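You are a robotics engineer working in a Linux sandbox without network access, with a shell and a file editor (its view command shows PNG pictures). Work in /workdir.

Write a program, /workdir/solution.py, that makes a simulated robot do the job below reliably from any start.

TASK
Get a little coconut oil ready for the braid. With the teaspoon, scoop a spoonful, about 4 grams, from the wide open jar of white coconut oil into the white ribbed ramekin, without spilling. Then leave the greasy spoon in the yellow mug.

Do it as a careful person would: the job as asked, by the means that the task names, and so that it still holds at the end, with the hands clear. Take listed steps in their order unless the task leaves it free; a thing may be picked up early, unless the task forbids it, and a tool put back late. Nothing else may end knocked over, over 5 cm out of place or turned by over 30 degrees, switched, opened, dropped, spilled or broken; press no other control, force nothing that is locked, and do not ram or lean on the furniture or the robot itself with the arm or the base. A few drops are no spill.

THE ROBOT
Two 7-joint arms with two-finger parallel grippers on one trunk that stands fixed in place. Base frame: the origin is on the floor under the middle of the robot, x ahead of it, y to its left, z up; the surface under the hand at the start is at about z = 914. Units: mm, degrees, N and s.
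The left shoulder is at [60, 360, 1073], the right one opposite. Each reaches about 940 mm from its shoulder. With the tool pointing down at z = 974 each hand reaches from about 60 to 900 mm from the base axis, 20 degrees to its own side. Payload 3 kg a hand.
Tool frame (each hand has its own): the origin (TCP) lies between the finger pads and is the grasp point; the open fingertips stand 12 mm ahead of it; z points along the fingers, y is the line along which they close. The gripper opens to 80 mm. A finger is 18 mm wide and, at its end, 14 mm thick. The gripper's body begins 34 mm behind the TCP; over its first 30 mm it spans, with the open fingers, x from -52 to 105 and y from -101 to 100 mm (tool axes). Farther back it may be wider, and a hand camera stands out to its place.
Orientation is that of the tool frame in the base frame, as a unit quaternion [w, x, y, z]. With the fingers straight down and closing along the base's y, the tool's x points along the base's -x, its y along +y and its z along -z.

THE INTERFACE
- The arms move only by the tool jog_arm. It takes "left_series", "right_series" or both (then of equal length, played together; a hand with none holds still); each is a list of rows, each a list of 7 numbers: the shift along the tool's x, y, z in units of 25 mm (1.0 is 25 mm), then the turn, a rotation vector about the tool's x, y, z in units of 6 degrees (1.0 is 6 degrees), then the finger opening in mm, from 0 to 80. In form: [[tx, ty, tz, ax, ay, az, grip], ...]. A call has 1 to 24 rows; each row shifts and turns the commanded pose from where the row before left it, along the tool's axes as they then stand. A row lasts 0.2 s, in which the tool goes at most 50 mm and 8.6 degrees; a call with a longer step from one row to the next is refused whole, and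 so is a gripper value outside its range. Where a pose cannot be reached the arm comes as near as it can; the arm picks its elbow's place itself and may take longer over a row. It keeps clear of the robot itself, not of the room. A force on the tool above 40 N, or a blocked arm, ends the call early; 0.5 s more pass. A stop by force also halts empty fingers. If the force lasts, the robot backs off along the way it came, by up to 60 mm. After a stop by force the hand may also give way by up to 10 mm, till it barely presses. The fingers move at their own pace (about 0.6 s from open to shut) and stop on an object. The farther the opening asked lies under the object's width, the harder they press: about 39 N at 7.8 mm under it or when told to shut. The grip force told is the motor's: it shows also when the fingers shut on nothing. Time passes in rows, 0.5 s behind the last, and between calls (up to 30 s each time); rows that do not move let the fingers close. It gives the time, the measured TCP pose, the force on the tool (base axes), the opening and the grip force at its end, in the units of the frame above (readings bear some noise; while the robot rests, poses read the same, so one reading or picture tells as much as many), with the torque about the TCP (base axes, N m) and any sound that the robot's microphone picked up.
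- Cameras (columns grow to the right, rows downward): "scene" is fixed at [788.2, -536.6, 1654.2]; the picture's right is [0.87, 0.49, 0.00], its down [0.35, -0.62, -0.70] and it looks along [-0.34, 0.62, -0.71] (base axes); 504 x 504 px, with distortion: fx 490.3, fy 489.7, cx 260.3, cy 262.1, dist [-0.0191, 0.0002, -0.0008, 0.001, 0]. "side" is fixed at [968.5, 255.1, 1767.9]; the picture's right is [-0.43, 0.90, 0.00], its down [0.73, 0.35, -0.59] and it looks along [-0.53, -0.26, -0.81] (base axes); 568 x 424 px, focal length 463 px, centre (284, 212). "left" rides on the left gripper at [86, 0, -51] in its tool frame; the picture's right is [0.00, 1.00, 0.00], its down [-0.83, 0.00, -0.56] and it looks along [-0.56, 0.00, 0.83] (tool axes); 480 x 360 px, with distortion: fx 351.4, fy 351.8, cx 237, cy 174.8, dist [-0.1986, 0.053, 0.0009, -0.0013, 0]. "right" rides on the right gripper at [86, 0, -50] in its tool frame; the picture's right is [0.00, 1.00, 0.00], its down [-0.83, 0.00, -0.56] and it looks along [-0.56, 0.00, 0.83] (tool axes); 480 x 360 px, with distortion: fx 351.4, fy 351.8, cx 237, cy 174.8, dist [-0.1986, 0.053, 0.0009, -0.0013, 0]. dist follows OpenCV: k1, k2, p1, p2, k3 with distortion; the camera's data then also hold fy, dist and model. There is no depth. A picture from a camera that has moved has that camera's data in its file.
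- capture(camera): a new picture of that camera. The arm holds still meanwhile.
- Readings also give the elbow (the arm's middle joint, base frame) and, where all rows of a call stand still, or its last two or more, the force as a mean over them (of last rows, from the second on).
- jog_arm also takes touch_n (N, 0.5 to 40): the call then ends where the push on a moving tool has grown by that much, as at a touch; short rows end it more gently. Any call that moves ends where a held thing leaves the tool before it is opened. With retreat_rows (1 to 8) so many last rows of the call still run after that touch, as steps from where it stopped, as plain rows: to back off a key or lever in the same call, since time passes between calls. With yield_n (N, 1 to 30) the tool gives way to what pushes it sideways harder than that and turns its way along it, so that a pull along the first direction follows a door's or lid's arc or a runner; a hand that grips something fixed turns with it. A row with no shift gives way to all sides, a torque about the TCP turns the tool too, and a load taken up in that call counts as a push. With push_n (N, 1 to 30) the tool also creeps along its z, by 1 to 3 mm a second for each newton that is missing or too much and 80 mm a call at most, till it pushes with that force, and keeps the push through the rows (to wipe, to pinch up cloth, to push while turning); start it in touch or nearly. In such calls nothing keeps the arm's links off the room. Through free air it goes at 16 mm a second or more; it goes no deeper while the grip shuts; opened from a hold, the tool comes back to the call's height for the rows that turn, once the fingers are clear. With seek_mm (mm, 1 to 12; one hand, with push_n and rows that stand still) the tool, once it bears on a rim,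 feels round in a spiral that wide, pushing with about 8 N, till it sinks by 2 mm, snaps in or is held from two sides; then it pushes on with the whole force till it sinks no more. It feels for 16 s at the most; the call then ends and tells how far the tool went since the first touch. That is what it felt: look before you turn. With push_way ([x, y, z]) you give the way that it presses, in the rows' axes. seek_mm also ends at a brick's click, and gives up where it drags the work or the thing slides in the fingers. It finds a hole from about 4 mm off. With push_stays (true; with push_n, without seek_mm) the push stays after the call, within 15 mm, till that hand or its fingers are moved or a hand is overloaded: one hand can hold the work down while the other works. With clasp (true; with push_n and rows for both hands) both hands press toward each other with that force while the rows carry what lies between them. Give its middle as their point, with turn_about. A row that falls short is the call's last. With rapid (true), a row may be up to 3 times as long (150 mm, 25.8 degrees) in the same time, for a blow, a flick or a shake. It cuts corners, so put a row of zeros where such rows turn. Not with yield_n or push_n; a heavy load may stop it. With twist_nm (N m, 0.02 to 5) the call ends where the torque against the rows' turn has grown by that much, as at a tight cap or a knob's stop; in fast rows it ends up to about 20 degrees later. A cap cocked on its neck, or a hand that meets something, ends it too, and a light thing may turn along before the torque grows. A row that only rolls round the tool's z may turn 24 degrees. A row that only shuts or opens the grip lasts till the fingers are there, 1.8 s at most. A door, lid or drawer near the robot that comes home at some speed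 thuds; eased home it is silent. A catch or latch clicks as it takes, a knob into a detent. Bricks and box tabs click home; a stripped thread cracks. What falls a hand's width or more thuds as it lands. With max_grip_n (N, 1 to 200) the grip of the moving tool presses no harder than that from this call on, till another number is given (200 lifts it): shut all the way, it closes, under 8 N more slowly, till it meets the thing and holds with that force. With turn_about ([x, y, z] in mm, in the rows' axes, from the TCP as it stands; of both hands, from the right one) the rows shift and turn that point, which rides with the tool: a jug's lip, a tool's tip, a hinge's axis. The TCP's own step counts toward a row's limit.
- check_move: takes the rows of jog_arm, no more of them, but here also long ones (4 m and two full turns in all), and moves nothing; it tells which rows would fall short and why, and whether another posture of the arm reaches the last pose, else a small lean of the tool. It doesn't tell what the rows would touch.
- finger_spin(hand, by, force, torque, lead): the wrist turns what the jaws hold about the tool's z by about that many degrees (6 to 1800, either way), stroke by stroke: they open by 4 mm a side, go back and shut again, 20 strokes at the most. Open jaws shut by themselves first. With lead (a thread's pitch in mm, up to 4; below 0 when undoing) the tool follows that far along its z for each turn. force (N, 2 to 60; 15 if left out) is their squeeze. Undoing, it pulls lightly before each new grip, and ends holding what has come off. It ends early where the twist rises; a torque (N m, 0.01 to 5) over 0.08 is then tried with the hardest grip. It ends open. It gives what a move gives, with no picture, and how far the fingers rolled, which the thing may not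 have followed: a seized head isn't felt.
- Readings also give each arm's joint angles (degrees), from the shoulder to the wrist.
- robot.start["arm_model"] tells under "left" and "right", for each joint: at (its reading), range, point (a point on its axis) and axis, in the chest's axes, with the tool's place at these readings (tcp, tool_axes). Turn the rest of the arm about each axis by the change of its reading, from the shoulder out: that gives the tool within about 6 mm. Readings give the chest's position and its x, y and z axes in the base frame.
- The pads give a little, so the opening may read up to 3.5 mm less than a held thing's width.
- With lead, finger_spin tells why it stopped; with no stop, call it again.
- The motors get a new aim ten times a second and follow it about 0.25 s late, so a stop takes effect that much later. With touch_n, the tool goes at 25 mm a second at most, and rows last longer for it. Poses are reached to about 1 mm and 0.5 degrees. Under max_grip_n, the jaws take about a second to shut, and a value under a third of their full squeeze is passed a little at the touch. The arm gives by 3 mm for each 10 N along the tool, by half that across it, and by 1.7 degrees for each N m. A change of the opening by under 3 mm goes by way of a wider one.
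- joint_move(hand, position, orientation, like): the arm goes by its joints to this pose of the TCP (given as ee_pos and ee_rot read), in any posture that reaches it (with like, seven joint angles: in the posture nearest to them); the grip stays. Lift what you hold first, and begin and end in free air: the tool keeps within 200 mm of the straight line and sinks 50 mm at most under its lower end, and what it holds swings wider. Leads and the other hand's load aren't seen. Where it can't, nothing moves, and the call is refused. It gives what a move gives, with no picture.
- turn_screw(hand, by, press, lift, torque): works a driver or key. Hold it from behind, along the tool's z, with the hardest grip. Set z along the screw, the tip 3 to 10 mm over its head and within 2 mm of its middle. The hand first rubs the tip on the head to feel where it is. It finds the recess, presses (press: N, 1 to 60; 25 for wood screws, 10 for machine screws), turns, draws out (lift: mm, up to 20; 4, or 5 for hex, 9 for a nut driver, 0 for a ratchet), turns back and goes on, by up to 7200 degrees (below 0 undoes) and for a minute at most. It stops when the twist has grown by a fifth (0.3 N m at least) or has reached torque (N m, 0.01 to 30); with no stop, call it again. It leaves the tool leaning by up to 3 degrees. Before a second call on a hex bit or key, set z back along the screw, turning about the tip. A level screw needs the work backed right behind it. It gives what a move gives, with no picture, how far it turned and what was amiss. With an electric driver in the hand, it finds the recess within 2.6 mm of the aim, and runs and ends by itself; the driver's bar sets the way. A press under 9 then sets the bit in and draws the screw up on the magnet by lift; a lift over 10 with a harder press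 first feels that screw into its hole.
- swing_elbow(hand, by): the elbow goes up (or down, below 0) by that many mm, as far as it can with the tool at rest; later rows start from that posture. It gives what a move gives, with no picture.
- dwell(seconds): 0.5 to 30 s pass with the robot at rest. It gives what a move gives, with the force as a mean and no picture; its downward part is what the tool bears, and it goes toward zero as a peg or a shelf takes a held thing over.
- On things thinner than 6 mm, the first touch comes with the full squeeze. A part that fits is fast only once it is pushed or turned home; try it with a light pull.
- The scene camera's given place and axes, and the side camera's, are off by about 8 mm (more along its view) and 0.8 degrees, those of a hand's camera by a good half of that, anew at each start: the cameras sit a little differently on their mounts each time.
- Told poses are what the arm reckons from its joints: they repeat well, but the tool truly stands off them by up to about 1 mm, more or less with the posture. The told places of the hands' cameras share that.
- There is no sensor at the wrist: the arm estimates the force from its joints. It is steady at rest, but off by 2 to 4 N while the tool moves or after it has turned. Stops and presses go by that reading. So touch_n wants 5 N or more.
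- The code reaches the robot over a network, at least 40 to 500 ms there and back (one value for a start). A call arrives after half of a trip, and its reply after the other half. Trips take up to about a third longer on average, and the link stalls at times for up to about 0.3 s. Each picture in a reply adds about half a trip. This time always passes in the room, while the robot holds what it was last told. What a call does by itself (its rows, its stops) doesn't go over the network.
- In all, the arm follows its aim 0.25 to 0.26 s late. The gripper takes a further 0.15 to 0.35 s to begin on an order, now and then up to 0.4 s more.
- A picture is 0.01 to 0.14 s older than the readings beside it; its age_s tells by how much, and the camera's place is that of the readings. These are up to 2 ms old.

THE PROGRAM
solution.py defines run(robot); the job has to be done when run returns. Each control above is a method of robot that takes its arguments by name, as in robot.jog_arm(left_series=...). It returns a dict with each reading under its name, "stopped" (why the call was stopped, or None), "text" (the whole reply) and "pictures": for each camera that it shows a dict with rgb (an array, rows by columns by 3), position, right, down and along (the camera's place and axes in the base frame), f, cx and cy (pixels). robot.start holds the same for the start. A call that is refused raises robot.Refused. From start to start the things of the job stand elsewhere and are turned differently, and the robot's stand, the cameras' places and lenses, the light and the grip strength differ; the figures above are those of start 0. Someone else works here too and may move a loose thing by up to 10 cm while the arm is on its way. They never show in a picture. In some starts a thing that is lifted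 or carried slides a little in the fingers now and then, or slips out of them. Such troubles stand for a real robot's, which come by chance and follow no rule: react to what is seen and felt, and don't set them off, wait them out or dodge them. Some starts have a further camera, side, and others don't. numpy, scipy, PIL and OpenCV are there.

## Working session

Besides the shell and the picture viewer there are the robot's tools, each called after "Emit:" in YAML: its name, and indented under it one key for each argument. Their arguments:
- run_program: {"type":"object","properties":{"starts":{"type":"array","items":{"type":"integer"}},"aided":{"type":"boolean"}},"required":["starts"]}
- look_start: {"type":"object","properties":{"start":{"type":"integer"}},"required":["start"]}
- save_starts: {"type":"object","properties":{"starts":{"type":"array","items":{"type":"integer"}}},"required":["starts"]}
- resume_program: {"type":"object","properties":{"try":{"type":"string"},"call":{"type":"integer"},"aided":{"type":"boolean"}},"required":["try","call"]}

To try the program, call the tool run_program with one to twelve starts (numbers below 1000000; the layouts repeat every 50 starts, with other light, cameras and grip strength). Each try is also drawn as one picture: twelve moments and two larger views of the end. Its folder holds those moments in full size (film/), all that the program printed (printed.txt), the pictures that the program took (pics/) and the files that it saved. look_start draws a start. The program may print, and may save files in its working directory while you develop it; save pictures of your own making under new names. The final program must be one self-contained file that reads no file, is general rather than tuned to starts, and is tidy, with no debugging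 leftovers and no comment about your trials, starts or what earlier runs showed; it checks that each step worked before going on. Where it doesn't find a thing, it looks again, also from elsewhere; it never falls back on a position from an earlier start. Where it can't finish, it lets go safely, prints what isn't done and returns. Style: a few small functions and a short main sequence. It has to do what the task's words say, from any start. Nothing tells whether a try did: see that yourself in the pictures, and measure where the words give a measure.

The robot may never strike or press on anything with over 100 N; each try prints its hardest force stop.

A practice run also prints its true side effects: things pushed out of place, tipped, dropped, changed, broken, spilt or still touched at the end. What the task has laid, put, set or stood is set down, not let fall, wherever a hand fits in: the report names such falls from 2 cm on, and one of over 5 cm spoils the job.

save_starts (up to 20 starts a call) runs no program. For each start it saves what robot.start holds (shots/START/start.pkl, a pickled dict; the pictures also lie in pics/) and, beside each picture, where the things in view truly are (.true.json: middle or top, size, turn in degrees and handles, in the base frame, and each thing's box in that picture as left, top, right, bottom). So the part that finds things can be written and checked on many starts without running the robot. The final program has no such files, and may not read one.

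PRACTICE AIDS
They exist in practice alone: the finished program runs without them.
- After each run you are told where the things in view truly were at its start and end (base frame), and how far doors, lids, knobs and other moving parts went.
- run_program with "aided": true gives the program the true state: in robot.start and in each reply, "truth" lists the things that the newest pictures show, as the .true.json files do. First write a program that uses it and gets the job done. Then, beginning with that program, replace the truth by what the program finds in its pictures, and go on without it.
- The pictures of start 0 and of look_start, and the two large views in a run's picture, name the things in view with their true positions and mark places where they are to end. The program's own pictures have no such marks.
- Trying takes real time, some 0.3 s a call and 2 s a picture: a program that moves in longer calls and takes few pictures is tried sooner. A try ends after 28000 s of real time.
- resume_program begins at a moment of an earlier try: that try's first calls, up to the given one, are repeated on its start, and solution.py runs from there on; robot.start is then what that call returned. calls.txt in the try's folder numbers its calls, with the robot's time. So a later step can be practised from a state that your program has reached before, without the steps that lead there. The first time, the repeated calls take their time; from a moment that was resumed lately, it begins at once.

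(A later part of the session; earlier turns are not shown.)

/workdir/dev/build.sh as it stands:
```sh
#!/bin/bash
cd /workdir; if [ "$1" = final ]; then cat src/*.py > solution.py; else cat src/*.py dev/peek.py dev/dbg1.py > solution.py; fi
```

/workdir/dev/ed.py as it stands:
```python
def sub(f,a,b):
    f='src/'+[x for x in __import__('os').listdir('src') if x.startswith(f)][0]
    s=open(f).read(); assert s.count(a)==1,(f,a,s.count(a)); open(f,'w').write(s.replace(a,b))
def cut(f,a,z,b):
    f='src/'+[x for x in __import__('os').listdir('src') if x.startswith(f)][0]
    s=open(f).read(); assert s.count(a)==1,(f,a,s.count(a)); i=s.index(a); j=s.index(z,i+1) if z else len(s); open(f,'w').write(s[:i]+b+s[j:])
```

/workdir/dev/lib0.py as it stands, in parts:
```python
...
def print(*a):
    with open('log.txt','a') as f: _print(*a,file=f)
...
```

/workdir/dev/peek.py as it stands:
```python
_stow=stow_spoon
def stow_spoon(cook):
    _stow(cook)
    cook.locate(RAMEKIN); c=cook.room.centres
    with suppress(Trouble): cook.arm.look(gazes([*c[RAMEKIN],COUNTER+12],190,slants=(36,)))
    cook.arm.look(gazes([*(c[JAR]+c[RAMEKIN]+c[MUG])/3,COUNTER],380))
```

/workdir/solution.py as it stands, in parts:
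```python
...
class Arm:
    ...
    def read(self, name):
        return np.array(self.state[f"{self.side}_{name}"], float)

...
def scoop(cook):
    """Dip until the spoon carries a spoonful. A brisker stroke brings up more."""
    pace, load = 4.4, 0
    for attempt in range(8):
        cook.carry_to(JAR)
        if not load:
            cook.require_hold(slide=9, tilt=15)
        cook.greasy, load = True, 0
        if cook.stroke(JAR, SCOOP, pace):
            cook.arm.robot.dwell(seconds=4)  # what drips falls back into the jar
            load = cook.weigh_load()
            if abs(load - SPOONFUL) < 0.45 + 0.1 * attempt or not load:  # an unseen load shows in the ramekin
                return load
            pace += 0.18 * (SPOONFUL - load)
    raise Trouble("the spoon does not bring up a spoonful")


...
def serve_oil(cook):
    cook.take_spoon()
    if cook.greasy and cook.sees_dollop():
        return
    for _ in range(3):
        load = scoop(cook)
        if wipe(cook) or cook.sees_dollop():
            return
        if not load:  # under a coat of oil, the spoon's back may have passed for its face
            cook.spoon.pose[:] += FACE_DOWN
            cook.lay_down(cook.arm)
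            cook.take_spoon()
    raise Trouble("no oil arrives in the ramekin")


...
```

View /workdir/runs/038_start162/film.png

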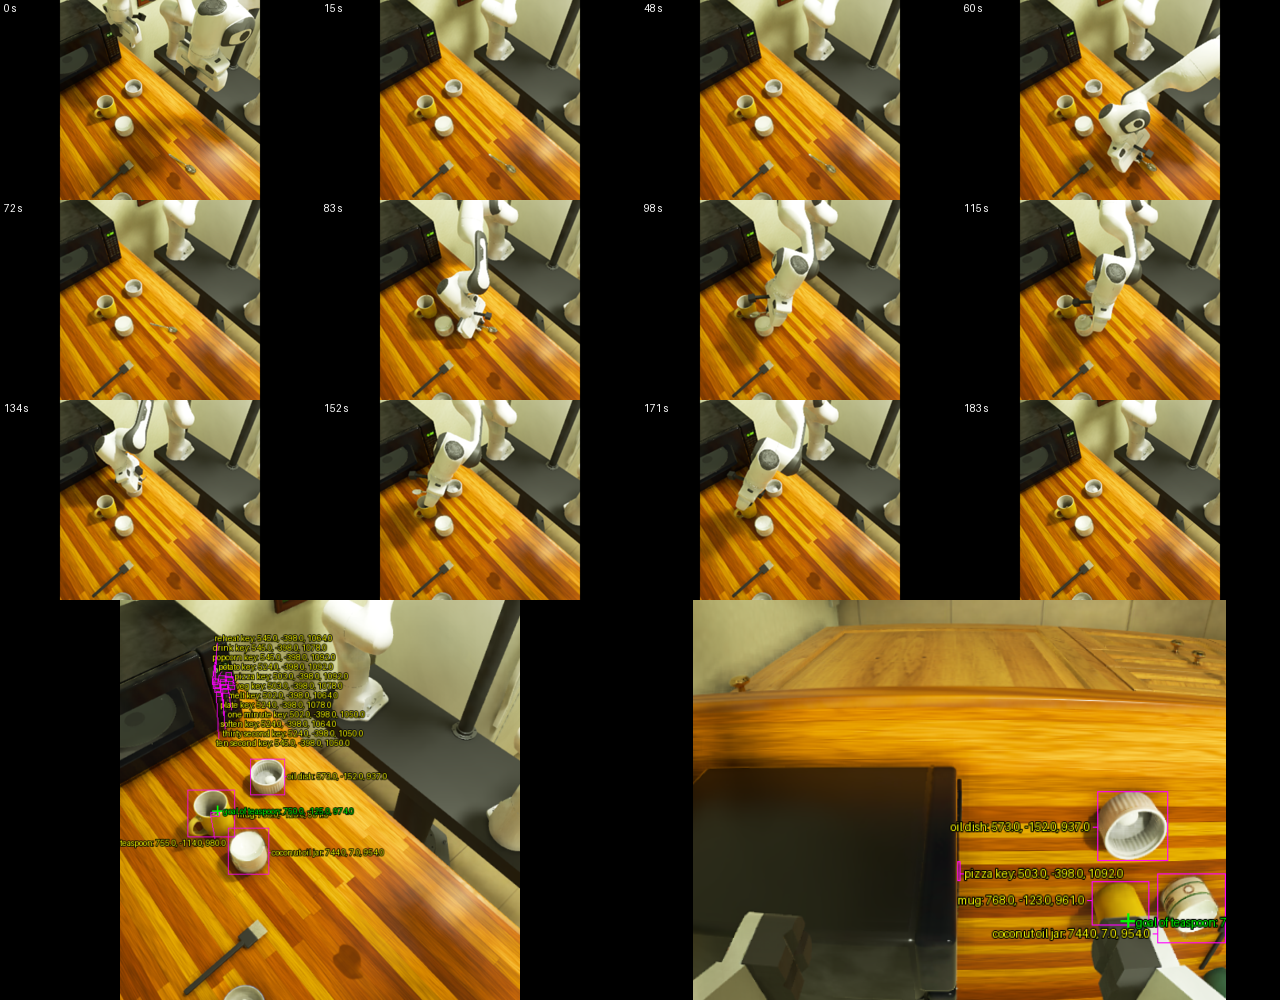

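```bash
cd /workdir && ls runs/038_start162/film runs/038_start162/pics | tr '\n' ' '; python -c "
from PIL import Image; import glob
print([(f[-14:],Image.open(f).size) for f in sorted(glob.glob('runs/038_start162/film/*.png'))[-3:]])"; cat $(ls runs/038_start162/pics/*.json | tail -1) | head -c 700
```

```text
runs/038_start162/film: 00_0s.png 01_15s.png 02_48s.png 03_60s.png 04_72s.png 05_83s.png 06_98s.png 07_115s.png 08_134s.png 09_152s.png 10_171s.png 11_183s.png  runs/038_start162/pics: 000_left.json 000_left.png 000_right.json 000_right.png 000_scene.json 000_scene.png 000_side.json 000_side.png 004_left.json 004_left.png 008_left.json 008_left.png 011_left.json 011_left.png 016_right.json 016_right.png 019_right.json 019_right.png 023_right.json 023_right.png 028_left.json 028_left.png 031_left.json 031_left.png 047_right.json 047_right.png 049_right.json 049_right.png 063_right.json 063_right.png 064_right.json 064_right.png 072_right.json 072_right.png 075_right.json 075_right.png 076_right.json 076_right.png 087_right.json 087_right.png 090_right.json 090_right.png 091_right.json 091_right.png 105_right.json 105_right.png 109_right.json 109_right.png 112_right.json 112_right.png 115_right.json 115_right.png [('lm/09_152s.png', (640, 400)), ('lm/10_171s.png', (640, 400)), ('lm/11_183s.png', (640, 400))]
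{"position": [705.6, -121.7, 1291.4], "right": [-0.8638, -0.5038, 0.004], "down": [-0.5013, 0.8604, 0.0918], "along": [-0.0497, 0.0773, -0.9957], "f": 351.4, "cx": 237.0, "cy": 174.8, "fy": 351.8, "dist": [-0.1986, 0.053, 0.0009, -0.0013, 0], "model": "radial", "age_s": 0.099}
```

```bash
cd /workdir && python - <<'E'
exec(open('dev/ed.py').read())
sub('f','''        load = scoop(cook)
''','''        load = scoop(cook)
        print(f"The spoon carries about {load:.1f} g of oil.")
''')
sub('f','''    """Dip until the spoon carries a spoonful. A brisker stroke brings up more."""''','''    """Dip until the spoon carries a spoonful, and give its grams. A brisker stroke brings up more."""''')
E
dev/build.sh final; python -m pyflakes solution.py 2>&1 | head; awk 'length>120' solution.py; wc -l solution.py; sed -n '/- the job/,$p' solution.py; (python dev/mock.py n 0 5 11 17 > tmp/a.txt 2>&1 & python dev/mock.py f 2 12 > tmp/b.txt 2>&1; wait; cat tmp/a.txt tmp/b.txt | grep -v -e "^Done" -e "^The spoon" | head)
```

```text
python3.13: No module named pyflakes
964 solution.py
# ---------------------------------------------------------------- the job

# The path of the spoon's tip in each vessel: ahead of its middle, above the counter, spoon's pitch.
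SCOOP = [(-10, 96, 50), (-11, 60, 55), (6, 30, 55), (21, 25, 51), (33, 30, 44), (33, 45, 33), (31, 60, 22),
         (28, 76, 15), (22, 98, 15)]
WIPE = [(24, 66, 20), (27, 20, 40), (27, 5.5, 40), (10, 4.5, 52), (-15, 4, 70), (-15, 26, 70), (-3, 30, 70),
        (-3, 40, 70), (8, 56, 45), (24, 66, 20)]
STOW = [(5, 120, 65), (26, 11, 62)]
WORK_HOLD, TURNING_HOLD = Hold(along=-12, depth=8, lean=35), Hold(along=-45, depth=4, lean=35)


def scoop(cook):
    """Dip until the spoon carries a spoonful, and give its grams. A brisker stroke brings up more."""
    pace, load = 4.4, 0
    for attempt in range(8):
        cook.carry_to(JAR)
        if not load:
            cook.require_hold(slide=9, tilt=15)
        cook.greasy, load = True, 0
        if cook.stroke(JAR, SCOOP, pace):
            cook.arm.robot.dwell(seconds=4)  # what drips falls back into the jar
            load = cook.weigh_load()
            if abs(load - SPOONFUL) < 0.45 + 0.1 * attempt or not load:  # an unseen load shows in the ramekin
                return load
            pace += 0.18 * (SPOONFUL - load)
    raise Trouble("the spoon does not bring up a spoonful")


def wipe(cook):
    """Wipe the spoon on the ramekin's floor, more firmly each time; True if its lump was seen to come off there."""
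    loaded = False
    for press in (0, 1.5, 3):
        cook.locate(RAMEKIN)
        loaded |= cook.weigh_load() > 0
        if cook.stroke(RAMEKIN, np.subtract(WIPE, (0, press, 0)), 2.2) and not cook.weigh_load():
            return loaded
    return False


def serve_oil(cook):
    cook.take_spoon()
    if cook.greasy and cook.sees_dollop():
        return
    for _ in range(3):
        load = scoop(cook)
        print(f"The spoon carries about {load:.1f} g of oil.")
        if wipe(cook) or cook.sees_dollop():
            return
        if not load:  # under a coat of oil, the spoon's back may have passed for its face
            cook.spoon.pose[:] += FACE_DOWN
            cook.lay_down(cook.arm)
            cook.take_spoon()
    raise Trouble("no oil arrives in the ramekin")


def lower_into_mug(cook):
    for _ in range(3):
        cook.carry_to(MUG)
        cook.require_hold(slide=25, tilt=27)
        short = max(cook.arm.hold.along, 0)  # keeps the hand off the rim if the spoon has slid far
        if cook.stroke(MUG, np.add(STOW, (0, short, 0)), 12):
            cook.arm.release()
            return
    raise Trouble("the spoon does not go into the mug")


def stow_spoon(cook):
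    if cook.spoon.vessel is not MUG:
        cook.take_spoon()
        lower_into_mug(cook)
        if not cook.sees_spoon_in(MUG):
            raise SpoonLost


def let_go(cook):
    """Put the spoon away, if it is still in hand, in the tidiest way that works."""
    for way in (lambda: lower_into_mug(cook), lambda: cook.lay_down(cook.arm), cook.arm.set_down):
        if cook.arm.hold:
            with suppress(Trouble, SpoonLost, cook.arm.robot.Refused):
                way()


def run(robot):
    cook = Cook(robot)
    to_do = {serve_oil: "a spoonful of oil in the ramekin", stow_spoon: "the spoon in the mug"}
    try:
        cook.survey()
        for step in list(to_do):
            cook.persist(step)
            print(f"Done: {to_do.pop(step)}.")
    except (Trouble, robot.Refused) as trouble:
        print(f"Not done: {' and '.join(to_do.values())} ({trouble}).")
        let_go(cook)
    cook.arm.park()
0 gL lL gR  right gap 9 fore 70 span 690 twist 120 bend 52 t 121
5 gR lR gR  right gap 3 fore 30 span 684 twist 106 bend 63 t 104
11 gR  right gap 9 fore 33 span 709 twist 143 bend 49 t 110
17 gR lR gR  right gap 9 fore 37 span 720 twist 122 bend 57 t 123
2 gR gL lL gR tR gR  right gap 9 fore 39 span 696 twist 154 bend 33 t 173
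12 gL gL lL gR tR gR  right gap 9 fore 73 span 719 twist 125 bend 28 t 164
```

Emit:
run_program:
  starts: [20,21,22,23,24,25,26,27,28,29]

```text
start 20: the program ran to its end; ended at 299 s after 170 calls; force stops 0; side effects: none; picture: runs/044_start20/film.png
truly, at the start (base frame, mm): teaspoon middle [613.0, 227.0, 921.0], turned -98.0 degrees; coconut oil jar middle [453.0, -52.0, 954.0], turned -31.0 degrees; oil dish middle [681.0, 37.0, 937.0], turned -103.0 degrees; mug middle [702.0, -264.0, 961.0], turned -109.0 degrees; potato key middle [524.0, -348.0, 1092.0], slid to -0.0 (shut 0.0, open 2.0); popcorn key middle [545.0, -348.0, 1092.0], slid to -0.0 (shut 0.0, open 2.0); pizza key middle [503.0, -348.0, 1092.0], slid to -0.0 (shut 0.0, open 2.0); plate key middle [524.0, -348.0, 1078.0], slid to -0.0 (shut 0.0, open 2.0); drink key middle [545.0, -348.0, 1078.0], slid to -0.0 (shut 0.0, open 2.0); veg key middle [503.0, -348.0, 1078.0], slid to -0.0 (shut 0.0, open 2.0); soften key middle [524.0, -348.0, 1064.0], slid to -0.0 (shut 0.0, open 2.0); reheat key middle [545.0, -348.0, 1064.0], slid to -0.0 (shut 0.0, open 2.0); melt key middle [502.0, -348.0, 1064.0], slid to -0.0 (shut 0.0, open 2.0); thirty second key middle [524.0, -348.0, 1050.0], slid to -0.0 (shut 0.0, open 2.0); ten second key middle [545.0, -348.0, 1050.0], slid to -0.0 (shut 0.0, open 2.0); one minute key middle [502.0, -348.0, 1050.0], slid to -0.0 (shut 0.0, open 2.0)
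truly, at the end (base frame, mm): teaspoon middle [544.0, 158.0, 921.0], turned 150.0 degrees; coconut oil jar middle [453.0, -52.0, 954.0], turned -31.0 degrees; oil dish middle [681.0, 37.0, 937.0], turned -103.0 degrees; mug middle [702.0, -264.0, 961.0], turned -109.0 degrees; pizza key middle [503.0, -348.0, 1092.0], slid to -0.0 (shut 0.0, open 2.0); veg key middle [503.0, -348.0, 1078.0], slid to -0.0 (shut 0.0, open 2.0); potato key middle [524.0, -348.0, 1092.0], slid to -0.0 (shut 0.0, open 2.0); melt key middle [502.0, -348.0, 1064.0], slid to -0.0 (shut 0.0, open 2.0); plate key middle [524.0, -348.0, 1078.0], slid to -0.0 (shut 0.0, open 2.0); popcorn key middle [545.0, -348.0, 1092.0], slid to -0.0 (shut 0.0, open 2.0); one minute key middle [502.0, -348.0, 1050.0], slid to -0.0 (shut 0.0, open 2.0); soften key middle [524.0, -348.0, 1064.0], slid to -0.0 (shut 0.0, open 2.0); drink key middle [545.0, -348.0, 1078.0], slid to -0.0 (shut 0.0, open 2.0); thirty second key middle [524.0, -348.0, 1050.0], slid to -0.0 (shut 0.0, open 2.0); reheat key middle [545.0, -348.0, 1064.0], slid to -0.0 (shut 0.0, open 2.0); ten second key middle [545.0, -348.0, 1050.0], slid to -0.0 (shut 0.0, open 2.0)
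truly, parts that move: potato key slides from 0 (shut) to 2 (open) mm: -0 at the start, -0 to -0 on the way, -0 at the end; popcorn key slides from 0 (shut) to 2 (open) mm: -0 at the start, -0 to -0 on the way, -0 at the end; pizza key slides from 0 (shut) to 2 (open) mm: -0 at the start, -0 to -0 on the way, -0 at the end; plate key slides from 0 (shut) to 2 (open) mm: -0 at the start, -0 to -0 on the way, -0 at the end; drink key slides from 0 (shut) to 2 (open) mm: -0 at the start, -0 to -0 on the way, -0 at the end; veg key slides from 0 (shut) to 2 (open) mm: -0 at the start, -0 to -0 on the way, -0 at the end; soften key slides from 0 (shut) to 2 (open) mm: -0 at the start, -0 to -0 on the way, -0 at the end; reheat key slides from 0 (shut) to 2 (open) mm: -0 at the start, -0 to -0 on the way, -0 at the end
The spoon carries about 3.8 g of oil.
Done: a spoonful of oil in the ramekin.
Not done: the spoon in the mug (the right arm cannot reach its work).

start 21: the program ran to its end; ended at 257 s after 112 calls; force stops 0; side effects: none; picture: runs/044_start21/film.png
truly, at the start (base frame, mm): teaspoon middle [522.0, 104.0, 921.0], turned -174.0 degrees; coconut oil jar middle [573.0, -223.0, 954.0], turned 110.0 degrees; oil dish middle [668.0, -86.0, 937.0], turned -118.0 degrees; mug middle [799.0, -349.0, 961.0], turned 38.0 degrees; pizza key middle [553.0, -448.0, 1092.0], slid to -0.0 (shut 0.0, open 2.0); potato key middle [574.0, -448.0, 1092.0], slid to -0.0 (shut 0.0, open 2.0); veg key middle [553.0, -448.0, 1078.0], slid to -0.0 (shut 0.0, open 2.0); popcorn key middle [595.0, -448.0, 1092.0], slid to -0.0 (shut 0.0, open 2.0); plate key middle [574.0, -448.0, 1078.0], slid to -0.0 (shut 0.0, open 2.0); melt key middle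 [553.0, -448.0, 1064.0], slid to -0.0 (shut 0.0, open 2.0); drink key middle [595.0, -448.0, 1078.0], slid to -0.0 (shut 0.0, open 2.0); soften key middle [574.0, -448.0, 1064.0], slid to -0.0 (shut 0.0, open 2.0); one minute key middle [553.0, -448.0, 1050.0], slid to -0.0 (shut 0.0, open 2.0); reheat key middle [595.0, -448.0, 1064.0], slid to -0.0 (shut 0.0, open 2.0); thirty second key middle [574.0, -448.0, 1050.0], slid to -0.0 (shut 0.0, open 2.0); ten second key middle [595.0, -448.0, 1050.0], slid to -0.0 (shut 0.0, open 2.0)
truly, at the end (base frame, mm): teaspoon middle [793.0, -374.0, 982.0], turned 119.0 degrees; coconut oil jar middle [577.0, -225.0, 954.0], turned 109.0 degrees; oil dish middle [668.0, -86.0, 937.0], turned -118.0 degrees; mug middle [799.0, -349.0, 961.0], turned 38.0 degrees; pizza key middle [553.0, -448.0, 1092.0], slid to -0.0 (shut 0.0, open 2.0); veg key middle [553.0, -448.0, 1078.0], slid to -0.0 (shut 0.0, open 2.0); potato key middle [574.0, -448.0, 1092.0], slid to -0.0 (shut 0.0, open 2.0); popcorn key middle [595.0, -448.0, 1092.0], slid to -0.0 (shut 0.0, open 2.0); drink key middle [595.0, -448.0, 1078.0], slid to -0.0 (shut 0.0, open 2.0); start key middle [552.0, -448.0, 985.0], slid to -0.0 (shut 0.0, open 2.0); stop key middle [594.0, -448.0, 985.0], slid to -0.0 (shut 0.0, open 2.0); door release button middle [574.0, -446.0, 956.0], slid to -0.0 (shut 0.0, open 5.0)
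truly, parts that move: pizza key slides from 0 (shut) to 2 (open) mm: -0 at the start, -0 to -0 on the way, -0 at the end; potato key slides from 0 (shut) to 2 (open) mm: -0 at the start, -0 to -0 on the way, -0 at the end; veg key slides from 0 (shut) to 2 (open) mm: -0 at the start, -0 to -0 on the way, -0 at the end; popcorn key slides from 0 (shut) to 2 (open) mm: -0 at the start, -0 to -0 on the way, -0 at the end; plate key slides from 0 (shut) to 2 (open) mm: -0 at the start, -0 to -0 on the way, -0 at the end; melt key slides from 0 (shut) to 2 (open) mm: -0 at the start, -0 to -0 on the way, -0 at the end; drink key slides from 0 (shut) to 2 (open) mm: -0 at the start, -0 to -0 on the way, -0 at the end; soften key slides from 0 (shut) to 2 (open) mm: -0 at the start, -0 to -0 on the way, -0 at the end
The spoon carries about 4.2 g of oil.
Done: a spoonful of oil in the ramekin.
Done: the spoon in the mug.

start 22: the program ran to its end; ended at 233 s after 118 calls; force stops 0; side effects: none; picture: runs/044_start22/film.png
truly, at the start (base frame, mm): teaspoon middle [617.0, 167.0, 921.0], turned -97.0 degrees; coconut oil jar middle [443.0, -157.0, 954.0], turned 72.0 degrees; oil dish middle [782.0, -41.0, 937.0], turned -54.0 degrees; mug middle [617.0, -240.0, 961.0], turned 122.0 degrees; popcorn key middle [545.0, -448.0, 1092.0], slid to -0.0 (shut 0.0, open 2.0); potato key middle [524.0, -448.0, 1092.0], slid to -0.0 (shut 0.0, open 2.0); pizza key middle [503.0, -448.0, 1092.0], slid to -0.0 (shut 0.0, open 2.0); drink key middle [545.0, -448.0, 1078.0], slid to -0.0 (shut 0.0, open 2.0); plate key middle [524.0, -448.0, 1078.0], slid to -0.0 (shut 0.0, open 2.0); veg key middle [503.0, -448.0, 1078.0], slid to -0.0 (shut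 0.0, open 2.0); reheat key middle [545.0, -448.0, 1064.0], slid to -0.0 (shut 0.0, open 2.0); soften key middle [524.0, -448.0, 1064.0], slid to -0.0 (shut 0.0, open 2.0); melt key middle [503.0, -448.0, 1064.0], slid to -0.0 (shut 0.0, open 2.0); ten second key middle [545.0, -448.0, 1050.0], slid to -0.0 (shut 0.0, open 2.0); thirty second key middle [524.0, -448.0, 1050.0], slid to -0.0 (shut 0.0, open 2.0); one minute key middle [503.0, -448.0, 1050.0], slid to -0.0 (shut 0.0, open 2.0)
truly, at the end (base frame, mm): teaspoon middle [614.0, -252.0, 981.0], turned -9.0 degrees; coconut oil jar middle [443.0, -157.0, 954.0], turned 72.0 degrees; oil dish middle [782.0, -41.0, 937.0], turned -54.0 degrees; mug middle [618.0, -240.0, 961.0], turned 122.0 degrees; pizza key middle [503.0, -448.0, 1092.0], slid to -0.0 (shut 0.0, open 2.0); veg key middle [503.0, -448.0, 1078.0], slid to -0.0 (shut 0.0, open 2.0); potato key middle [524.0, -448.0, 1092.0], slid to -0.0 (shut 0.0, open 2.0); melt key middle [503.0, -448.0, 1064.0], slid to -0.0 (shut 0.0, open 2.0); plate key middle [524.0, -448.0, 1078.0], slid to -0.0 (shut 0.0, open 2.0); popcorn key middle [545.0, -448.0, 1092.0], slid to -0.0 (shut 0.0, open 2.0); one minute key middle [503.0, -448.0, 1050.0], slid to -0.0 (shut 0.0, open 2.0); soften key middle [524.0, -448.0, 1064.0], slid to -0.0 (shut 0.0, open 2.0); drink key middle [545.0, -448.0, 1078.0], slid to -0.0 (shut 0.0, open 2.0); thirty second key middle [524.0, -448.0, 1050.0], slid to -0.0 (shut 0.0, open 2.0); reheat key middle [545.0, -448.0, 1064.0], slid to -0.0 (shut 0.0, open 2.0); three key middle [502.0, -448.0, 1030.0], slid to -0.0 (shut 0.0, open 2.0)
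truly, parts that move: popcorn key slides from 0 (shut) to 2 (open) mm: -0 at the start, -0 to -0 on the way, -0 at the end; potato key slides from 0 (shut) to 2 (open) mm: -0 at the start, -0 to -0 on the way, -0 at the end; pizza key slides from 0 (shut) to 2 (open) mm: -0 at the start, -0 to -0 on the way, -0 at the end; drink key slides from 0 (shut) to 2 (open) mm: -0 at the start, -0 to -0 on the way, -0 at the end; plate key slides from 0 (shut) to 2 (open) mm: -0 at the start, -0 to -0 on the way, -0 at the end; veg key slides from 0 (shut) to 2 (open) mm: -0 at the start, -0 to -0 on the way, -0 at the end; reheat key slides from 0 (shut) to 2 (open) mm: -0 at the start, -0 to -0 on the way, -0 at the end; soften key slides from 0 (shut) to 2 (open) mm: -0 at the start, -0 to -0 on the way, -0 at the end
The spoon carries about 3.6 g of oil.
Done: a spoonful of oil in the ramekin.
Done: the spoon in the mug.

start 23: the program ran to its end; ended at 175 s after 87 calls; force stops 0; side effects: none; picture: runs/044_start23/film.png
truly, at the start (base frame, mm): teaspoon middle [630.0, 474.0, 921.0], turned 148.0 degrees; coconut oil jar middle [574.0, 44.0, 954.0], turned -18.0 degrees; oil dish middle [714.0, 3.0, 937.0], turned 50.0 degrees; mug middle [715.0, -265.0, 961.0], turned 77.0 degrees; popcorn key middle [545.0, -348.0, 1092.0], slid to -0.0 (shut 0.0, open 2.0); potato key middle [524.0, -348.0, 1092.0], slid to -0.0 (shut 0.0, open 2.0); drink key middle [545.0, -348.0, 1078.0], slid to -0.0 (shut 0.0, open 2.0); pizza key middle [503.0, -348.0, 1092.0], slid to -0.0 (shut 0.0, open 2.0); plate key middle [524.0, -348.0, 1078.0], slid to -0.0 (shut 0.0, open 2.0); veg key middle [503.0, -348.0, 1078.0], slid to -0.0 (shut 0.0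, open 2.0); reheat key middle [545.0, -348.0, 1064.0], slid to -0.0 (shut 0.0, open 2.0); soften key middle [524.0, -348.0, 1064.0], slid to -0.0 (shut 0.0, open 2.0); melt key middle [502.0, -348.0, 1064.0], slid to -0.0 (shut 0.0, open 2.0); ten second key middle [545.0, -348.0, 1050.0], slid to -0.0 (shut 0.0, open 2.0); thirty second key middle [524.0, -348.0, 1050.0], slid to -0.0 (shut 0.0, open 2.0); one minute key middle [502.0, -348.0, 1050.0], slid to -0.0 (shut 0.0, open 2.0)
truly, at the end (base frame, mm): teaspoon middle [715.0, -296.0, 981.0], turned 108.0 degrees; coconut oil jar middle [574.0, 44.0, 954.0], turned -18.0 degrees; oil dish middle [714.0, 3.0, 937.0], turned 50.0 degrees; mug middle [715.0, -265.0, 961.0], turned 77.0 degrees; harbour picture middle [413.0, -737.0, 1355.0], turned 180.0 degrees; door release button middle [523.0, -346.0, 956.0], slid to -0.0 (shut 0.0, open 5.0); microwave middle [709.0, -519.0, 1049.0], turned 180.0 degrees
truly, parts that move: popcorn key slides from 0 (shut) to 2 (open) mm: -0 at the start, -0 to -0 on the way, -0 at the end; potato key slides from 0 (shut) to 2 (open) mm: -0 at the start, -0 to -0 on the way, -0 at the end; drink key slides from 0 (shut) to 2 (open) mm: -0 at the start, -0 to -0 on the way, -0 at the end; pizza key slides from 0 (shut) to 2 (open) mm: -0 at the start, -0 to -0 on the way, -0 at the end; plate key slides from 0 (shut) to 2 (open) mm: -0 at the start, -0 to -0 on the way, -0 at the end; veg key slides from 0 (shut) to 2 (open) mm: -0 at the start, -0 to -0 on the way, -0 at the end; reheat key slides from 0 (shut) to 2 (open) mm: -0 at the start, -0 to -0 on the way, -0 at the end; soften key slides from 0 (shut) to 2 (open) mm: -0 at the start, -0 to -0 on the way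, -0 at the end
The spoon carries about 3.7 g of oil.
Done: a spoonful of oil in the ramekin.
Done: the spoon in the mug.

start 24: the program ran to its end; ended at 394 s after 245 calls; force stops 0; side effects: none; picture: runs/044_start24/film.png
truly, at the start (base frame, mm): teaspoon middle [501.0, -3.0, 921.0], turned 123.0 degrees; coconut oil jar middle [537.0, -162.0, 954.0], turned 179.0 degrees; oil dish middle [669.0, -49.0, 937.0], turned -10.0 degrees; mug middle [587.0, -290.0, 961.0], turned 2.0 degrees; pizza key middle [503.0, -448.0, 1092.0], slid to -0.0 (shut 0.0, open 2.0); potato key middle [524.0, -448.0, 1092.0], slid to -0.0 (shut 0.0, open 2.0); popcorn key middle [545.0, -448.0, 1092.0], slid to -0.0 (shut 0.0, open 2.0); veg key middle [503.0, -448.0, 1078.0], slid to -0.0 (shut 0.0, open 2.0); plate key middle [524.0, -448.0, 1078.0], slid to -0.0 (shut 0.0, open 2.0); drink key middle [545.0, -448.0, 1078.0], slid to -0.0 (shut 0.0, open 2.0); melt key middle [503.0, -448.0, 1064.0], slid to -0.0 (shut 0.0, open 2.0); soften key middle [524.0, -448.0, 1064.0], slid to -0.0 (shut 0.0, open 2.0); reheat key middle [545.0, -448.0, 1064.0], slid to -0.0 (shut 0.0, open 2.0); one minute key middle [503.0, -448.0, 1050.0], slid to -0.0 (shut 0.0, open 2.0); thirty second key middle [524.0, -448.0, 1050.0], slid to -0.0 (shut 0.0, open 2.0); ten second key middle [545.0, -448.0, 1050.0], slid to -0.0 (shut 0.0, open 2.0)
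truly, at the end (base frame, mm): teaspoon middle [581.0, -302.0, 982.0], turned 140.0 degrees; coconut oil jar middle [536.0, -161.0, 954.0], turned 180.0 degrees; oil dish middle [669.0, -49.0, 937.0], turned -10.0 degrees; mug middle [587.0, -290.0, 961.0], turned 2.0 degrees; pizza key middle [503.0, -448.0, 1092.0], slid to -0.0 (shut 0.0, open 2.0); veg key middle [503.0, -448.0, 1078.0], slid to -0.0 (shut 0.0, open 2.0); potato key middle [524.0, -448.0, 1092.0], slid to -0.0 (shut 0.0, open 2.0); melt key middle [503.0, -448.0, 1064.0], slid to -0.0 (shut 0.0, open 2.0); plate key middle [524.0, -448.0, 1078.0], slid to -0.0 (shut 0.0, open 2.0); popcorn key middle [545.0, -448.0, 1092.0], slid to -0.0 (shut 0.0, open 2.0); one minute key middle [503.0, -448.0, 1050.0], slid to -0.0 (shut 0.0, open 2.0); soften key middle [524.0, -448.0, 1064.0], slid to -0.0 (shut 0.0, open 2.0); drink key middle [545.0, -448.0, 1078.0], slid to -0.0 (shut 0.0, open 2.0); thirty second key middle [524.0, -448.0, 1050.0], slid to -0.0 (shut 0.0, open 2.0); reheat key middle [545.0, -448.0, 1064.0], slid to -0.0 (shut 0.0, open 2.0); three key middle [502.0, -448.0, 1030.0], slid to -0.0 (shut 0.0, open 2.0)
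truly, parts that move: pizza key slides from 0 (shut) to 2 (open) mm: -0 at the start, -0 to -0 on the way, -0 at the end; potato key slides from 0 (shut) to 2 (open) mm: -0 at the start, -0 to -0 on the way, -0 at the end; popcorn key slides from 0 (shut) to 2 (open) mm: -0 at the start, -0 to -0 on the way, -0 at the end; veg key slides from 0 (shut) to 2 (open) mm: -0 at the start, -0 to -0 on the way, -0 at the end; plate key slides from 0 (shut) to 2 (open) mm: -0 at the start, -0 to -0 on the way, -0 at the end; drink key slides from 0 (shut) to 2 (open) mm: -0 at the start, -0 to -0 on the way, -0 at the end; melt key slides from 0 (shut) to 2 (open) mm: -0 at the start, -0 to -0 on the way, -0 at the end; soften key slides from 0 (shut) to 2 (open) mm: -0 at the start, -0 to -0 on the way, -0 at the end
The spoon carries about 0.0 g of oil.
The spoon carries about 3.5 g of oil.
Done: a spoonful of oil in the ramekin.
Done: the spoon in the mug.

start 25: the program ran to its end; ended at 201 s after 89 calls; force stops 0; side effects: none; picture: runs/044_start25/film.png
truly, at the start (base frame, mm): teaspoon middle [527.0, 378.0, 921.0], turned 113.0 degrees; coconut oil jar middle [397.0, -188.0, 954.0], turned 89.0 degrees; oil dish middle [626.0, -106.0, 937.0], turned -133.0 degrees; mug middle [575.0, -259.0, 961.0], turned -110.0 degrees; popcorn key middle [495.0, -448.0, 1092.0], slid to -0.0 (shut 0.0, open 2.0); potato key middle [474.0, -448.0, 1092.0], slid to -0.0 (shut 0.0, open 2.0); drink key middle [495.0, -448.0, 1078.0], slid to -0.0 (shut 0.0, open 2.0); pizza key middle [453.0, -448.0, 1092.0], slid to -0.0 (shut 0.0, open 2.0); plate key middle [474.0, -448.0, 1078.0], slid to -0.0 (shut 0.0, open 2.0); reheat key middle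 [495.0, -448.0, 1064.0], slid to -0.0 (shut 0.0, open 2.0); veg key middle [453.0, -448.0, 1078.0], slid to -0.0 (shut 0.0, open 2.0); soften key middle [474.0, -448.0, 1064.0], slid to -0.0 (shut 0.0, open 2.0); ten second key middle [495.0, -448.0, 1050.0], slid to -0.0 (shut 0.0, open 2.0); microwave door middle [700.0, -461.0, 1055.0], turned to -0.0 degrees (shut 0.0, open 100.0); melt key middle [452.0, -448.0, 1064.0], slid to -0.0 (shut 0.0, open 2.0); thirty second key middle [474.0, -448.0, 1050.0], slid to -0.0 (shut 0.0, open 2.0)
truly, at the end (base frame, mm): teaspoon middle [570.0, -239.0, 980.0], turned -21.0 degrees; coconut oil jar middle [397.0, -188.0, 954.0], turned 89.0 degrees; oil dish middle [626.0, -106.0, 937.0], turned -133.0 degrees; mug middle [575.0, -259.0, 961.0], turned -110.0 degrees; pizza key middle [453.0, -448.0, 1092.0], slid to -0.0 (shut 0.0, open 2.0); potato key middle [474.0, -448.0, 1092.0], slid to -0.0 (shut 0.0, open 2.0); veg key middle [453.0, -448.0, 1078.0], slid to -0.0 (shut 0.0, open 2.0); plate key middle [474.0, -448.0, 1078.0], slid to -0.0 (shut 0.0, open 2.0); popcorn key middle [495.0, -448.0, 1092.0], slid to -0.0 (shut 0.0, open 2.0); melt key middle [452.0, -448.0, 1064.0], slid to -0.0 (shut 0.0, open 2.0); drink key middle [495.0, -448.0, 1078.0], slid to -0.0 (shut 0.0, open 2.0); soften key middle [474.0, -448.0, 1064.0], slid to -0.0 (shut 0.0, open 2.0); one minute key middle [452.0, -448.0, 1050.0], slid to -0.0 (shut 0.0, open 2.0); thirty second key middle [474.0, -448.0, 1050.0], slid to -0.0 (shut 0.0, open 2.0); reheat key middle [495.0, -448.0, 1064.0], slid to -0.0 (shut 0.0, open 2.0); ten second key middle [495.0, -448.0, 1050.0], slid to -0.0 (shut 0.0, open 2.0)
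truly, parts that move: popcorn key slides from 0 (shut) to 2 (open) mm: -0 at the start, -0 to -0 on the way, -0 at the end; potato key slides from 0 (shut) to 2 (open) mm: -0 at the start, -0 to -0 on the way, -0 at the end; drink key slides from 0 (shut) to 2 (open) mm: -0 at the start, -0 to -0 on the way, -0 at the end; pizza key slides from 0 (shut) to 2 (open) mm: -0 at the start, -0 to -0 on the way, -0 at the end; plate key slides from 0 (shut) to 2 (open) mm: -0 at the start, -0 to -0 on the way, -0 at the end; reheat key slides from 0 (shut) to 2 (open) mm: -0 at the start, -0 to -0 on the way, -0 at the end; veg key slides from 0 (shut) to 2 (open) mm: -0 at the start, -0 to -0 on the way, -0 at the end; soften key slides from 0 (shut) to 2 (open) mm: -0 at the start, -0 to -0 on the way, -0 at the end
The spoon carries about 4.5 g of oil.
Done: a spoonful of oil in the ramekin.
Done: the spoon in the mug.

start 26: the program ran to its end; ended at 209 s after 108 calls; force stops 0; side effects: none; picture: runs/044_start26/film.png
truly, at the start (base frame, mm): teaspoon middle [477.0, 224.0, 921.0], turned -90.0 degrees; coconut oil jar middle [517.0, -10.0, 954.0], turned 174.0 degrees; oil dish middle [677.0, -172.0, 937.0], turned 94.0 degrees; mug middle [725.0, -304.0, 961.0], turned 19.0 degrees; pizza key middle [553.0, -398.0, 1092.0], slid to -0.0 (shut 0.0, open 2.0); potato key middle [574.0, -398.0, 1092.0], slid to -0.0 (shut 0.0, open 2.0); veg key middle [553.0, -398.0, 1078.0], slid to -0.0 (shut 0.0, open 2.0); popcorn key middle [595.0, -398.0, 1092.0], slid to -0.0 (shut 0.0, open 2.0); plate key middle [574.0, -398.0, 1078.0], slid to -0.0 (shut 0.0, open 2.0); melt key middle [553.0, -398.0, 1064.0], slid to -0.0 (shut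 0.0, open 2.0); drink key middle [595.0, -398.0, 1078.0], slid to -0.0 (shut 0.0, open 2.0); soften key middle [574.0, -398.0, 1064.0], slid to -0.0 (shut 0.0, open 2.0); one minute key middle [553.0, -398.0, 1050.0], slid to -0.0 (shut 0.0, open 2.0); reheat key middle [595.0, -398.0, 1064.0], slid to -0.0 (shut 0.0, open 2.0); thirty second key middle [574.0, -398.0, 1050.0], slid to -0.0 (shut 0.0, open 2.0); ten second key middle [595.0, -398.0, 1050.0], slid to -0.0 (shut 0.0, open 2.0)
truly, at the end (base frame, mm): teaspoon middle [713.0, -327.0, 983.0], turned 109.0 degrees; coconut oil jar middle [517.0, -10.0, 954.0], turned 174.0 degrees; oil dish middle [677.0, -172.0, 937.0], turned 94.0 degrees; mug middle [725.0, -304.0, 961.0], turned 19.0 degrees; pizza key middle [553.0, -398.0, 1092.0], slid to -0.0 (shut 0.0, open 2.0); veg key middle [553.0, -398.0, 1078.0], slid to -0.0 (shut 0.0, open 2.0); potato key middle [574.0, -398.0, 1092.0], slid to -0.0 (shut 0.0, open 2.0); melt key middle [553.0, -398.0, 1064.0], slid to -0.0 (shut 0.0, open 2.0); plate key middle [574.0, -398.0, 1078.0], slid to -0.0 (shut 0.0, open 2.0); popcorn key middle [595.0, -398.0, 1092.0], slid to -0.0 (shut 0.0, open 2.0); soften key middle [574.0, -398.0, 1064.0], slid to -0.0 (shut 0.0, open 2.0); drink key middle [595.0, -398.0, 1078.0], slid to -0.0 (shut 0.0, open 2.0); thirty second key middle [574.0, -398.0, 1050.0], slid to -0.0 (shut 0.0, open 2.0); reheat key middle [595.0, -398.0, 1064.0], slid to -0.0 (shut 0.0, open 2.0); ten second key middle [595.0, -398.0, 1050.0], slid to -0.0 (shut 0.0, open 2.0); start key middle [552.0, -398.0, 985.0], slid to -0.0 (shut 0.0, open 2.0)
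truly, parts that move: pizza key slides from 0 (shut) to 2 (open) mm: -0 at the start, -0 to -0 on the way, -0 at the end; potato key slides from 0 (shut) to 2 (open) mm: -0 at the start, -0 to -0 on the way, -0 at the end; veg key slides from 0 (shut) to 2 (open) mm: -0 at the start, -0 to -0 on the way, -0 at the end; popcorn key slides from 0 (shut) to 2 (open) mm: -0 at the start, -0 to -0 on the way, -0 at the end; plate key slides from 0 (shut) to 2 (open) mm: -0 at the start, -0 to -0 on the way, -0 at the end; melt key slides from 0 (shut) to 2 (open) mm: -0 at the start, -0 to -0 on the way, -0 at the end; drink key slides from 0 (shut) to 2 (open) mm: -0 at the start, -0 to -0 on the way, -0 at the end; soften key slides from 0 (shut) to 2 (open) mm: -0 at the start, -0 to -0 on the way, -0 at the end
The spoon carries about 3.6 g of oil.
Done: a spoonful of oil in the ramekin.
Done: the spoon in the mug.

start 27: the program ran to its end; ended at 172 s after 93 calls; force stops 0; side effects: none; picture: runs/044_start27/film.png
truly, at the start (base frame, mm): teaspoon middle [486.0, 349.0, 921.0], turned 94.0 degrees; coconut oil jar middle [592.0, -162.0, 954.0], turned -6.0 degrees; oil dish middle [676.0, 55.0, 937.0], turned -31.0 degrees; mug middle [742.0, -104.0, 961.0], turned 47.0 degrees; pizza key middle [503.0, -348.0, 1092.0], slid to -0.0 (shut 0.0, open 2.0); potato key middle [524.0, -348.0, 1092.0], slid to -0.0 (shut 0.0, open 2.0); veg key middle [503.0, -348.0, 1078.0], slid to -0.0 (shut 0.0, open 2.0); popcorn key middle [545.0, -348.0, 1092.0], slid to -0.0 (shut 0.0, open 2.0); plate key middle [524.0, -348.0, 1078.0], slid to -0.0 (shut 0.0, open 2.0); drink key middle [545.0, -348.0, 1078.0], slid to -0.0 (shut 0.0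, open 2.0); melt key middle [503.0, -348.0, 1064.0], slid to -0.0 (shut 0.0, open 2.0); soften key middle [524.0, -348.0, 1064.0], slid to -0.0 (shut 0.0, open 2.0); reheat key middle [545.0, -348.0, 1064.0], slid to -0.0 (shut 0.0, open 2.0); one minute key middle [503.0, -348.0, 1050.0], slid to -0.0 (shut 0.0, open 2.0); thirty second key middle [524.0, -348.0, 1050.0], slid to -0.0 (shut 0.0, open 2.0); ten second key middle [545.0, -348.0, 1050.0], slid to -0.0 (shut 0.0, open 2.0)
truly, at the end (base frame, mm): teaspoon middle [746.0, -126.0, 983.0], turned 151.0 degrees; coconut oil jar middle [592.0, -162.0, 954.0], turned -6.0 degrees; oil dish middle [676.0, 55.0, 937.0], turned -31.0 degrees; mug middle [742.0, -104.0, 961.0], turned 47.0 degrees; pizza key middle [503.0, -348.0, 1092.0], slid to -0.0 (shut 0.0, open 2.0); veg key middle [503.0, -348.0, 1078.0], slid to -0.0 (shut 0.0, open 2.0); potato key middle [524.0, -348.0, 1092.0], slid to -0.0 (shut 0.0, open 2.0); melt key middle [503.0, -348.0, 1064.0], slid to -0.0 (shut 0.0, open 2.0); plate key middle [524.0, -348.0, 1078.0], slid to -0.0 (shut 0.0, open 2.0); popcorn key middle [545.0, -348.0, 1092.0], slid to -0.0 (shut 0.0, open 2.0); one minute key middle [503.0, -348.0, 1050.0], slid to -0.0 (shut 0.0, open 2.0); soften key middle [524.0, -348.0, 1064.0], slid to -0.0 (shut 0.0, open 2.0); drink key middle [545.0, -348.0, 1078.0], slid to -0.0 (shut 0.0, open 2.0); thirty second key middle [524.0, -348.0, 1050.0], slid to -0.0 (shut 0.0, open 2.0); reheat key middle [545.0, -348.0, 1064.0], slid to -0.0 (shut 0.0, open 2.0); ten second key middle [545.0, -348.0, 1050.0], slid to -0.0 (shut 0.0, open 2.0)
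truly, parts that move: pizza key slides from 0 (shut) to 2 (open) mm: -0 at the start, -0 to -0 on the way, -0 at the end; potato key slides from 0 (shut) to 2 (open) mm: -0 at the start, -0 to -0 on the way, -0 at the end; veg key slides from 0 (shut) to 2 (open) mm: -0 at the start, -0 to -0 on the way, -0 at the end; popcorn key slides from 0 (shut) to 2 (open) mm: -0 at the start, -0 to -0 on the way, -0 at the end; plate key slides from 0 (shut) to 2 (open) mm: -0 at the start, -0 to -0 on the way, -0 at the end; drink key slides from 0 (shut) to 2 (open) mm: -0 at the start, -0 to -0 on the way, -0 at the end; melt key slides from 0 (shut) to 2 (open) mm: -0 at the start, -0 to -0 on the way, -0 at the end; soften key slides from 0 (shut) to 2 (open) mm: -0 at the start, -0 to -0 on the way, -0 at the end
The spoon carries about 3.6 g of oil.
Done: a spoonful of oil in the ramekin.
Done: the spoon in the mug.

start 28: the program ran to its end; ended at 176 s after 90 calls; force stops 0; side effects: none; picture: runs/044_start28/film.png
truly, at the start (base frame, mm): teaspoon middle [503.0, 372.0, 921.0], turned -137.0 degrees; coconut oil jar middle [466.0, -42.0, 954.0], turned 48.0 degrees; oil dish middle [600.0, -190.0, 937.0], turned 26.0 degrees; mug middle [743.0, -350.0, 961.0], turned -56.0 degrees; popcorn key middle [495.0, -448.0, 1092.0], slid to -0.0 (shut 0.0, open 2.0); potato key middle [474.0, -448.0, 1092.0], slid to -0.0 (shut 0.0, open 2.0); drink key middle [495.0, -448.0, 1078.0], slid to -0.0 (shut 0.0, open 2.0); plate key middle [474.0, -448.0, 1078.0], slid to -0.0 (shut 0.0, open 2.0); reheat key middle [495.0, -448.0, 1064.0], slid to -0.0 (shut 0.0, open 2.0); soften key middle [474.0, -448.0, 1064.0], slid to -0.0 (shut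 0.0, open 2.0); ten second key middle [495.0, -448.0, 1050.0], slid to -0.0 (shut 0.0, open 2.0); thirty second key middle [474.0, -448.0, 1050.0], slid to -0.0 (shut 0.0, open 2.0); one key middle [495.0, -448.0, 1030.0], slid to -0.0 (shut 0.0, open 2.0); two key middle [473.0, -448.0, 1030.0], slid to -0.0 (shut 0.0, open 2.0); three key middle [452.0, -448.0, 1030.0], slid to -0.0 (shut 0.0, open 2.0); four key middle [494.0, -448.0, 1016.0], slid to -0.0 (shut 0.0, open 2.0)
truly, at the end (base frame, mm): teaspoon middle [741.0, -346.0, 981.0], turned 120.0 degrees; coconut oil jar middle [466.0, -42.0, 954.0], turned 48.0 degrees; oil dish middle [600.0, -190.0, 937.0], turned 26.0 degrees; mug middle [743.0, -350.0, 961.0], turned -56.0 degrees; pizza key middle [453.0, -448.0, 1092.0], slid to -0.0 (shut 0.0, open 2.0); potato key middle [474.0, -448.0, 1092.0], slid to -0.0 (shut 0.0, open 2.0); veg key middle [453.0, -448.0, 1078.0], slid to -0.0 (shut 0.0, open 2.0); plate key middle [474.0, -448.0, 1078.0], slid to -0.0 (shut 0.0, open 2.0); popcorn key middle [495.0, -448.0, 1092.0], slid to -0.0 (shut 0.0, open 2.0); melt key middle [452.0, -448.0, 1064.0], slid to -0.0 (shut 0.0, open 2.0); drink key middle [495.0, -448.0, 1078.0], slid to -0.0 (shut 0.0, open 2.0); soften key middle [474.0, -448.0, 1064.0], slid to -0.0 (shut 0.0, open 2.0); one minute key middle [452.0, -448.0, 1050.0], slid to -0.0 (shut 0.0, open 2.0); reheat key middle [495.0, -448.0, 1064.0], slid to -0.0 (shut 0.0, open 2.0); thirty second key middle [474.0, -448.0, 1050.0], slid to -0.0 (shut 0.0, open 2.0); ten second key middle [495.0, -448.0, 1050.0], slid to -0.0 (shut 0.0, open 2.0)
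truly, parts that move: popcorn key slides from 0 (shut) to 2 (open) mm: -0 at the start, -0 to -0 on the way, -0 at the end; potato key slides from 0 (shut) to 2 (open) mm: -0 at the start, -0 to -0 on the way, -0 at the end; drink key slides from 0 (shut) to 2 (open) mm: -0 at the start, -0 to -0 on the way, -0 at the end; plate key slides from 0 (shut) to 2 (open) mm: -0 at the start, -0 to -0 on the way, -0 at the end; reheat key slides from 0 (shut) to 2 (open) mm: -0 at the start, -0 to -0 on the way, -0 at the end; soften key slides from 0 (shut) to 2 (open) mm: -0 at the start, -0 to -0 on the way, -0 at the end; ten second key slides from 0 (shut) to 2 (open) mm: -0 at the start, -0 to -0 on the way, -0 at the end; thirty second key slides from 0 (shut) to 2 (open) mm: -0 at the start, -0 to -0 on the way, -0 at the end
The spoon carries about 4.0 g of oil.
Done: a spoonful of oil in the ramekin.
Done: the spoon in the mug.

start 29: the program ran to its end; ended at 273 s after 133 calls; force stops 0; side effects: none; picture: runs/044_start29/film.png
truly, at the start (base frame, mm): teaspoon middle [715.0, 327.0, 921.0], turned -150.0 degrees; coconut oil jar middle [572.0, -96.0, 954.0], turned -1.0 degrees; oil dish middle [710.0, 18.0, 937.0], turned 108.0 degrees; mug middle [758.0, -298.0, 961.0], turned 146.0 degrees; pizza key middle [553.0, -398.0, 1092.0], slid to -0.0 (shut 0.0, open 2.0); potato key middle [574.0, -398.0, 1092.0], slid to -0.0 (shut 0.0, open 2.0); veg key middle [553.0, -398.0, 1078.0], slid to -0.0 (shut 0.0, open 2.0); popcorn key middle [595.0, -398.0, 1092.0], slid to -0.0 (shut 0.0, open 2.0); plate key middle [574.0, -398.0, 1078.0], slid to -0.0 (shut 0.0, open 2.0); melt key middle [552.0, -398.0, 1064.0], slid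 to -0.0 (shut 0.0, open 2.0); drink key middle [595.0, -398.0, 1078.0], slid to -0.0 (shut 0.0, open 2.0); soften key middle [574.0, -398.0, 1064.0], slid to -0.0 (shut 0.0, open 2.0); one minute key middle [552.0, -398.0, 1050.0], slid to -0.0 (shut 0.0, open 2.0); reheat key middle [595.0, -398.0, 1064.0], slid to -0.0 (shut 0.0, open 2.0); thirty second key middle [574.0, -398.0, 1050.0], slid to -0.0 (shut 0.0, open 2.0); ten second key middle [595.0, -398.0, 1050.0], slid to -0.0 (shut 0.0, open 2.0)
truly, at the end (base frame, mm): teaspoon middle [781.0, -319.0, 980.0], turned 130.0 degrees; coconut oil jar middle [572.0, -96.0, 954.0], turned -1.0 degrees; oil dish middle [710.0, 18.0, 937.0], turned 108.0 degrees; mug middle [758.0, -298.0, 961.0], turned 146.0 degrees; pizza key middle [553.0, -398.0, 1092.0], slid to -0.0 (shut 0.0, open 2.0); veg key middle [553.0, -398.0, 1078.0], slid to -0.0 (shut 0.0, open 2.0); potato key middle [574.0, -398.0, 1092.0], slid to -0.0 (shut 0.0, open 2.0); melt key middle [552.0, -398.0, 1064.0], slid to -0.0 (shut 0.0, open 2.0); plate key middle [574.0, -398.0, 1078.0], slid to -0.0 (shut 0.0, open 2.0); one minute key middle [552.0, -398.0, 1050.0], slid to -0.0 (shut 0.0, open 2.0); popcorn key middle [595.0, -398.0, 1092.0], slid to -0.0 (shut 0.0, open 2.0); soften key middle [574.0, -398.0, 1064.0], slid to -0.0 (shut 0.0, open 2.0); drink key middle [595.0, -398.0, 1078.0], slid to -0.0 (shut 0.0, open 2.0); thirty second key middle [574.0, -398.0, 1050.0], slid to -0.0 (shut 0.0, open 2.0); reheat key middle [595.0, -398.0, 1064.0], slid to -0.0 (shut 0.0, open 2.0); ten second key middle [595.0, -398.0, 1050.0], slid to -0.0 (shut 0.0, open 2.0)
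truly, parts that move: pizza key slides from 0 (shut) to 2 (open) mm: -0 at the start, -0 to -0 on the way, -0 at the end; potato key slides from 0 (shut) to 2 (open) mm: -0 at the start, -0 to -0 on the way, -0 at the end; veg key slides from 0 (shut) to 2 (open) mm: -0 at the start, -0 to -0 on the way, -0 at the end; popcorn key slides from 0 (shut) to 2 (open) mm: -0 at the start, -0 to -0 on the way, -0 at the end; plate key slides from 0 (shut) to 2 (open) mm: -0 at the start, -0 to -0 on the way, -0 at the end; melt key slides from 0 (shut) to 2 (open) mm: -0 at the start, -0 to -0 on the way, -0 at the end; drink key slides from 0 (shut) to 2 (open) mm: -0 at the start, -0 to -0 on the way, -0 at the end; soften key slides from 0 (shut) to 2 (open) mm: -0 at the start, -0 to -0 on the way, -0 at the end
The spoon carries about 4.6 g of oil.
Done: a spoonful of oil in the ramekin.
Done: the spoon in the mug.
```

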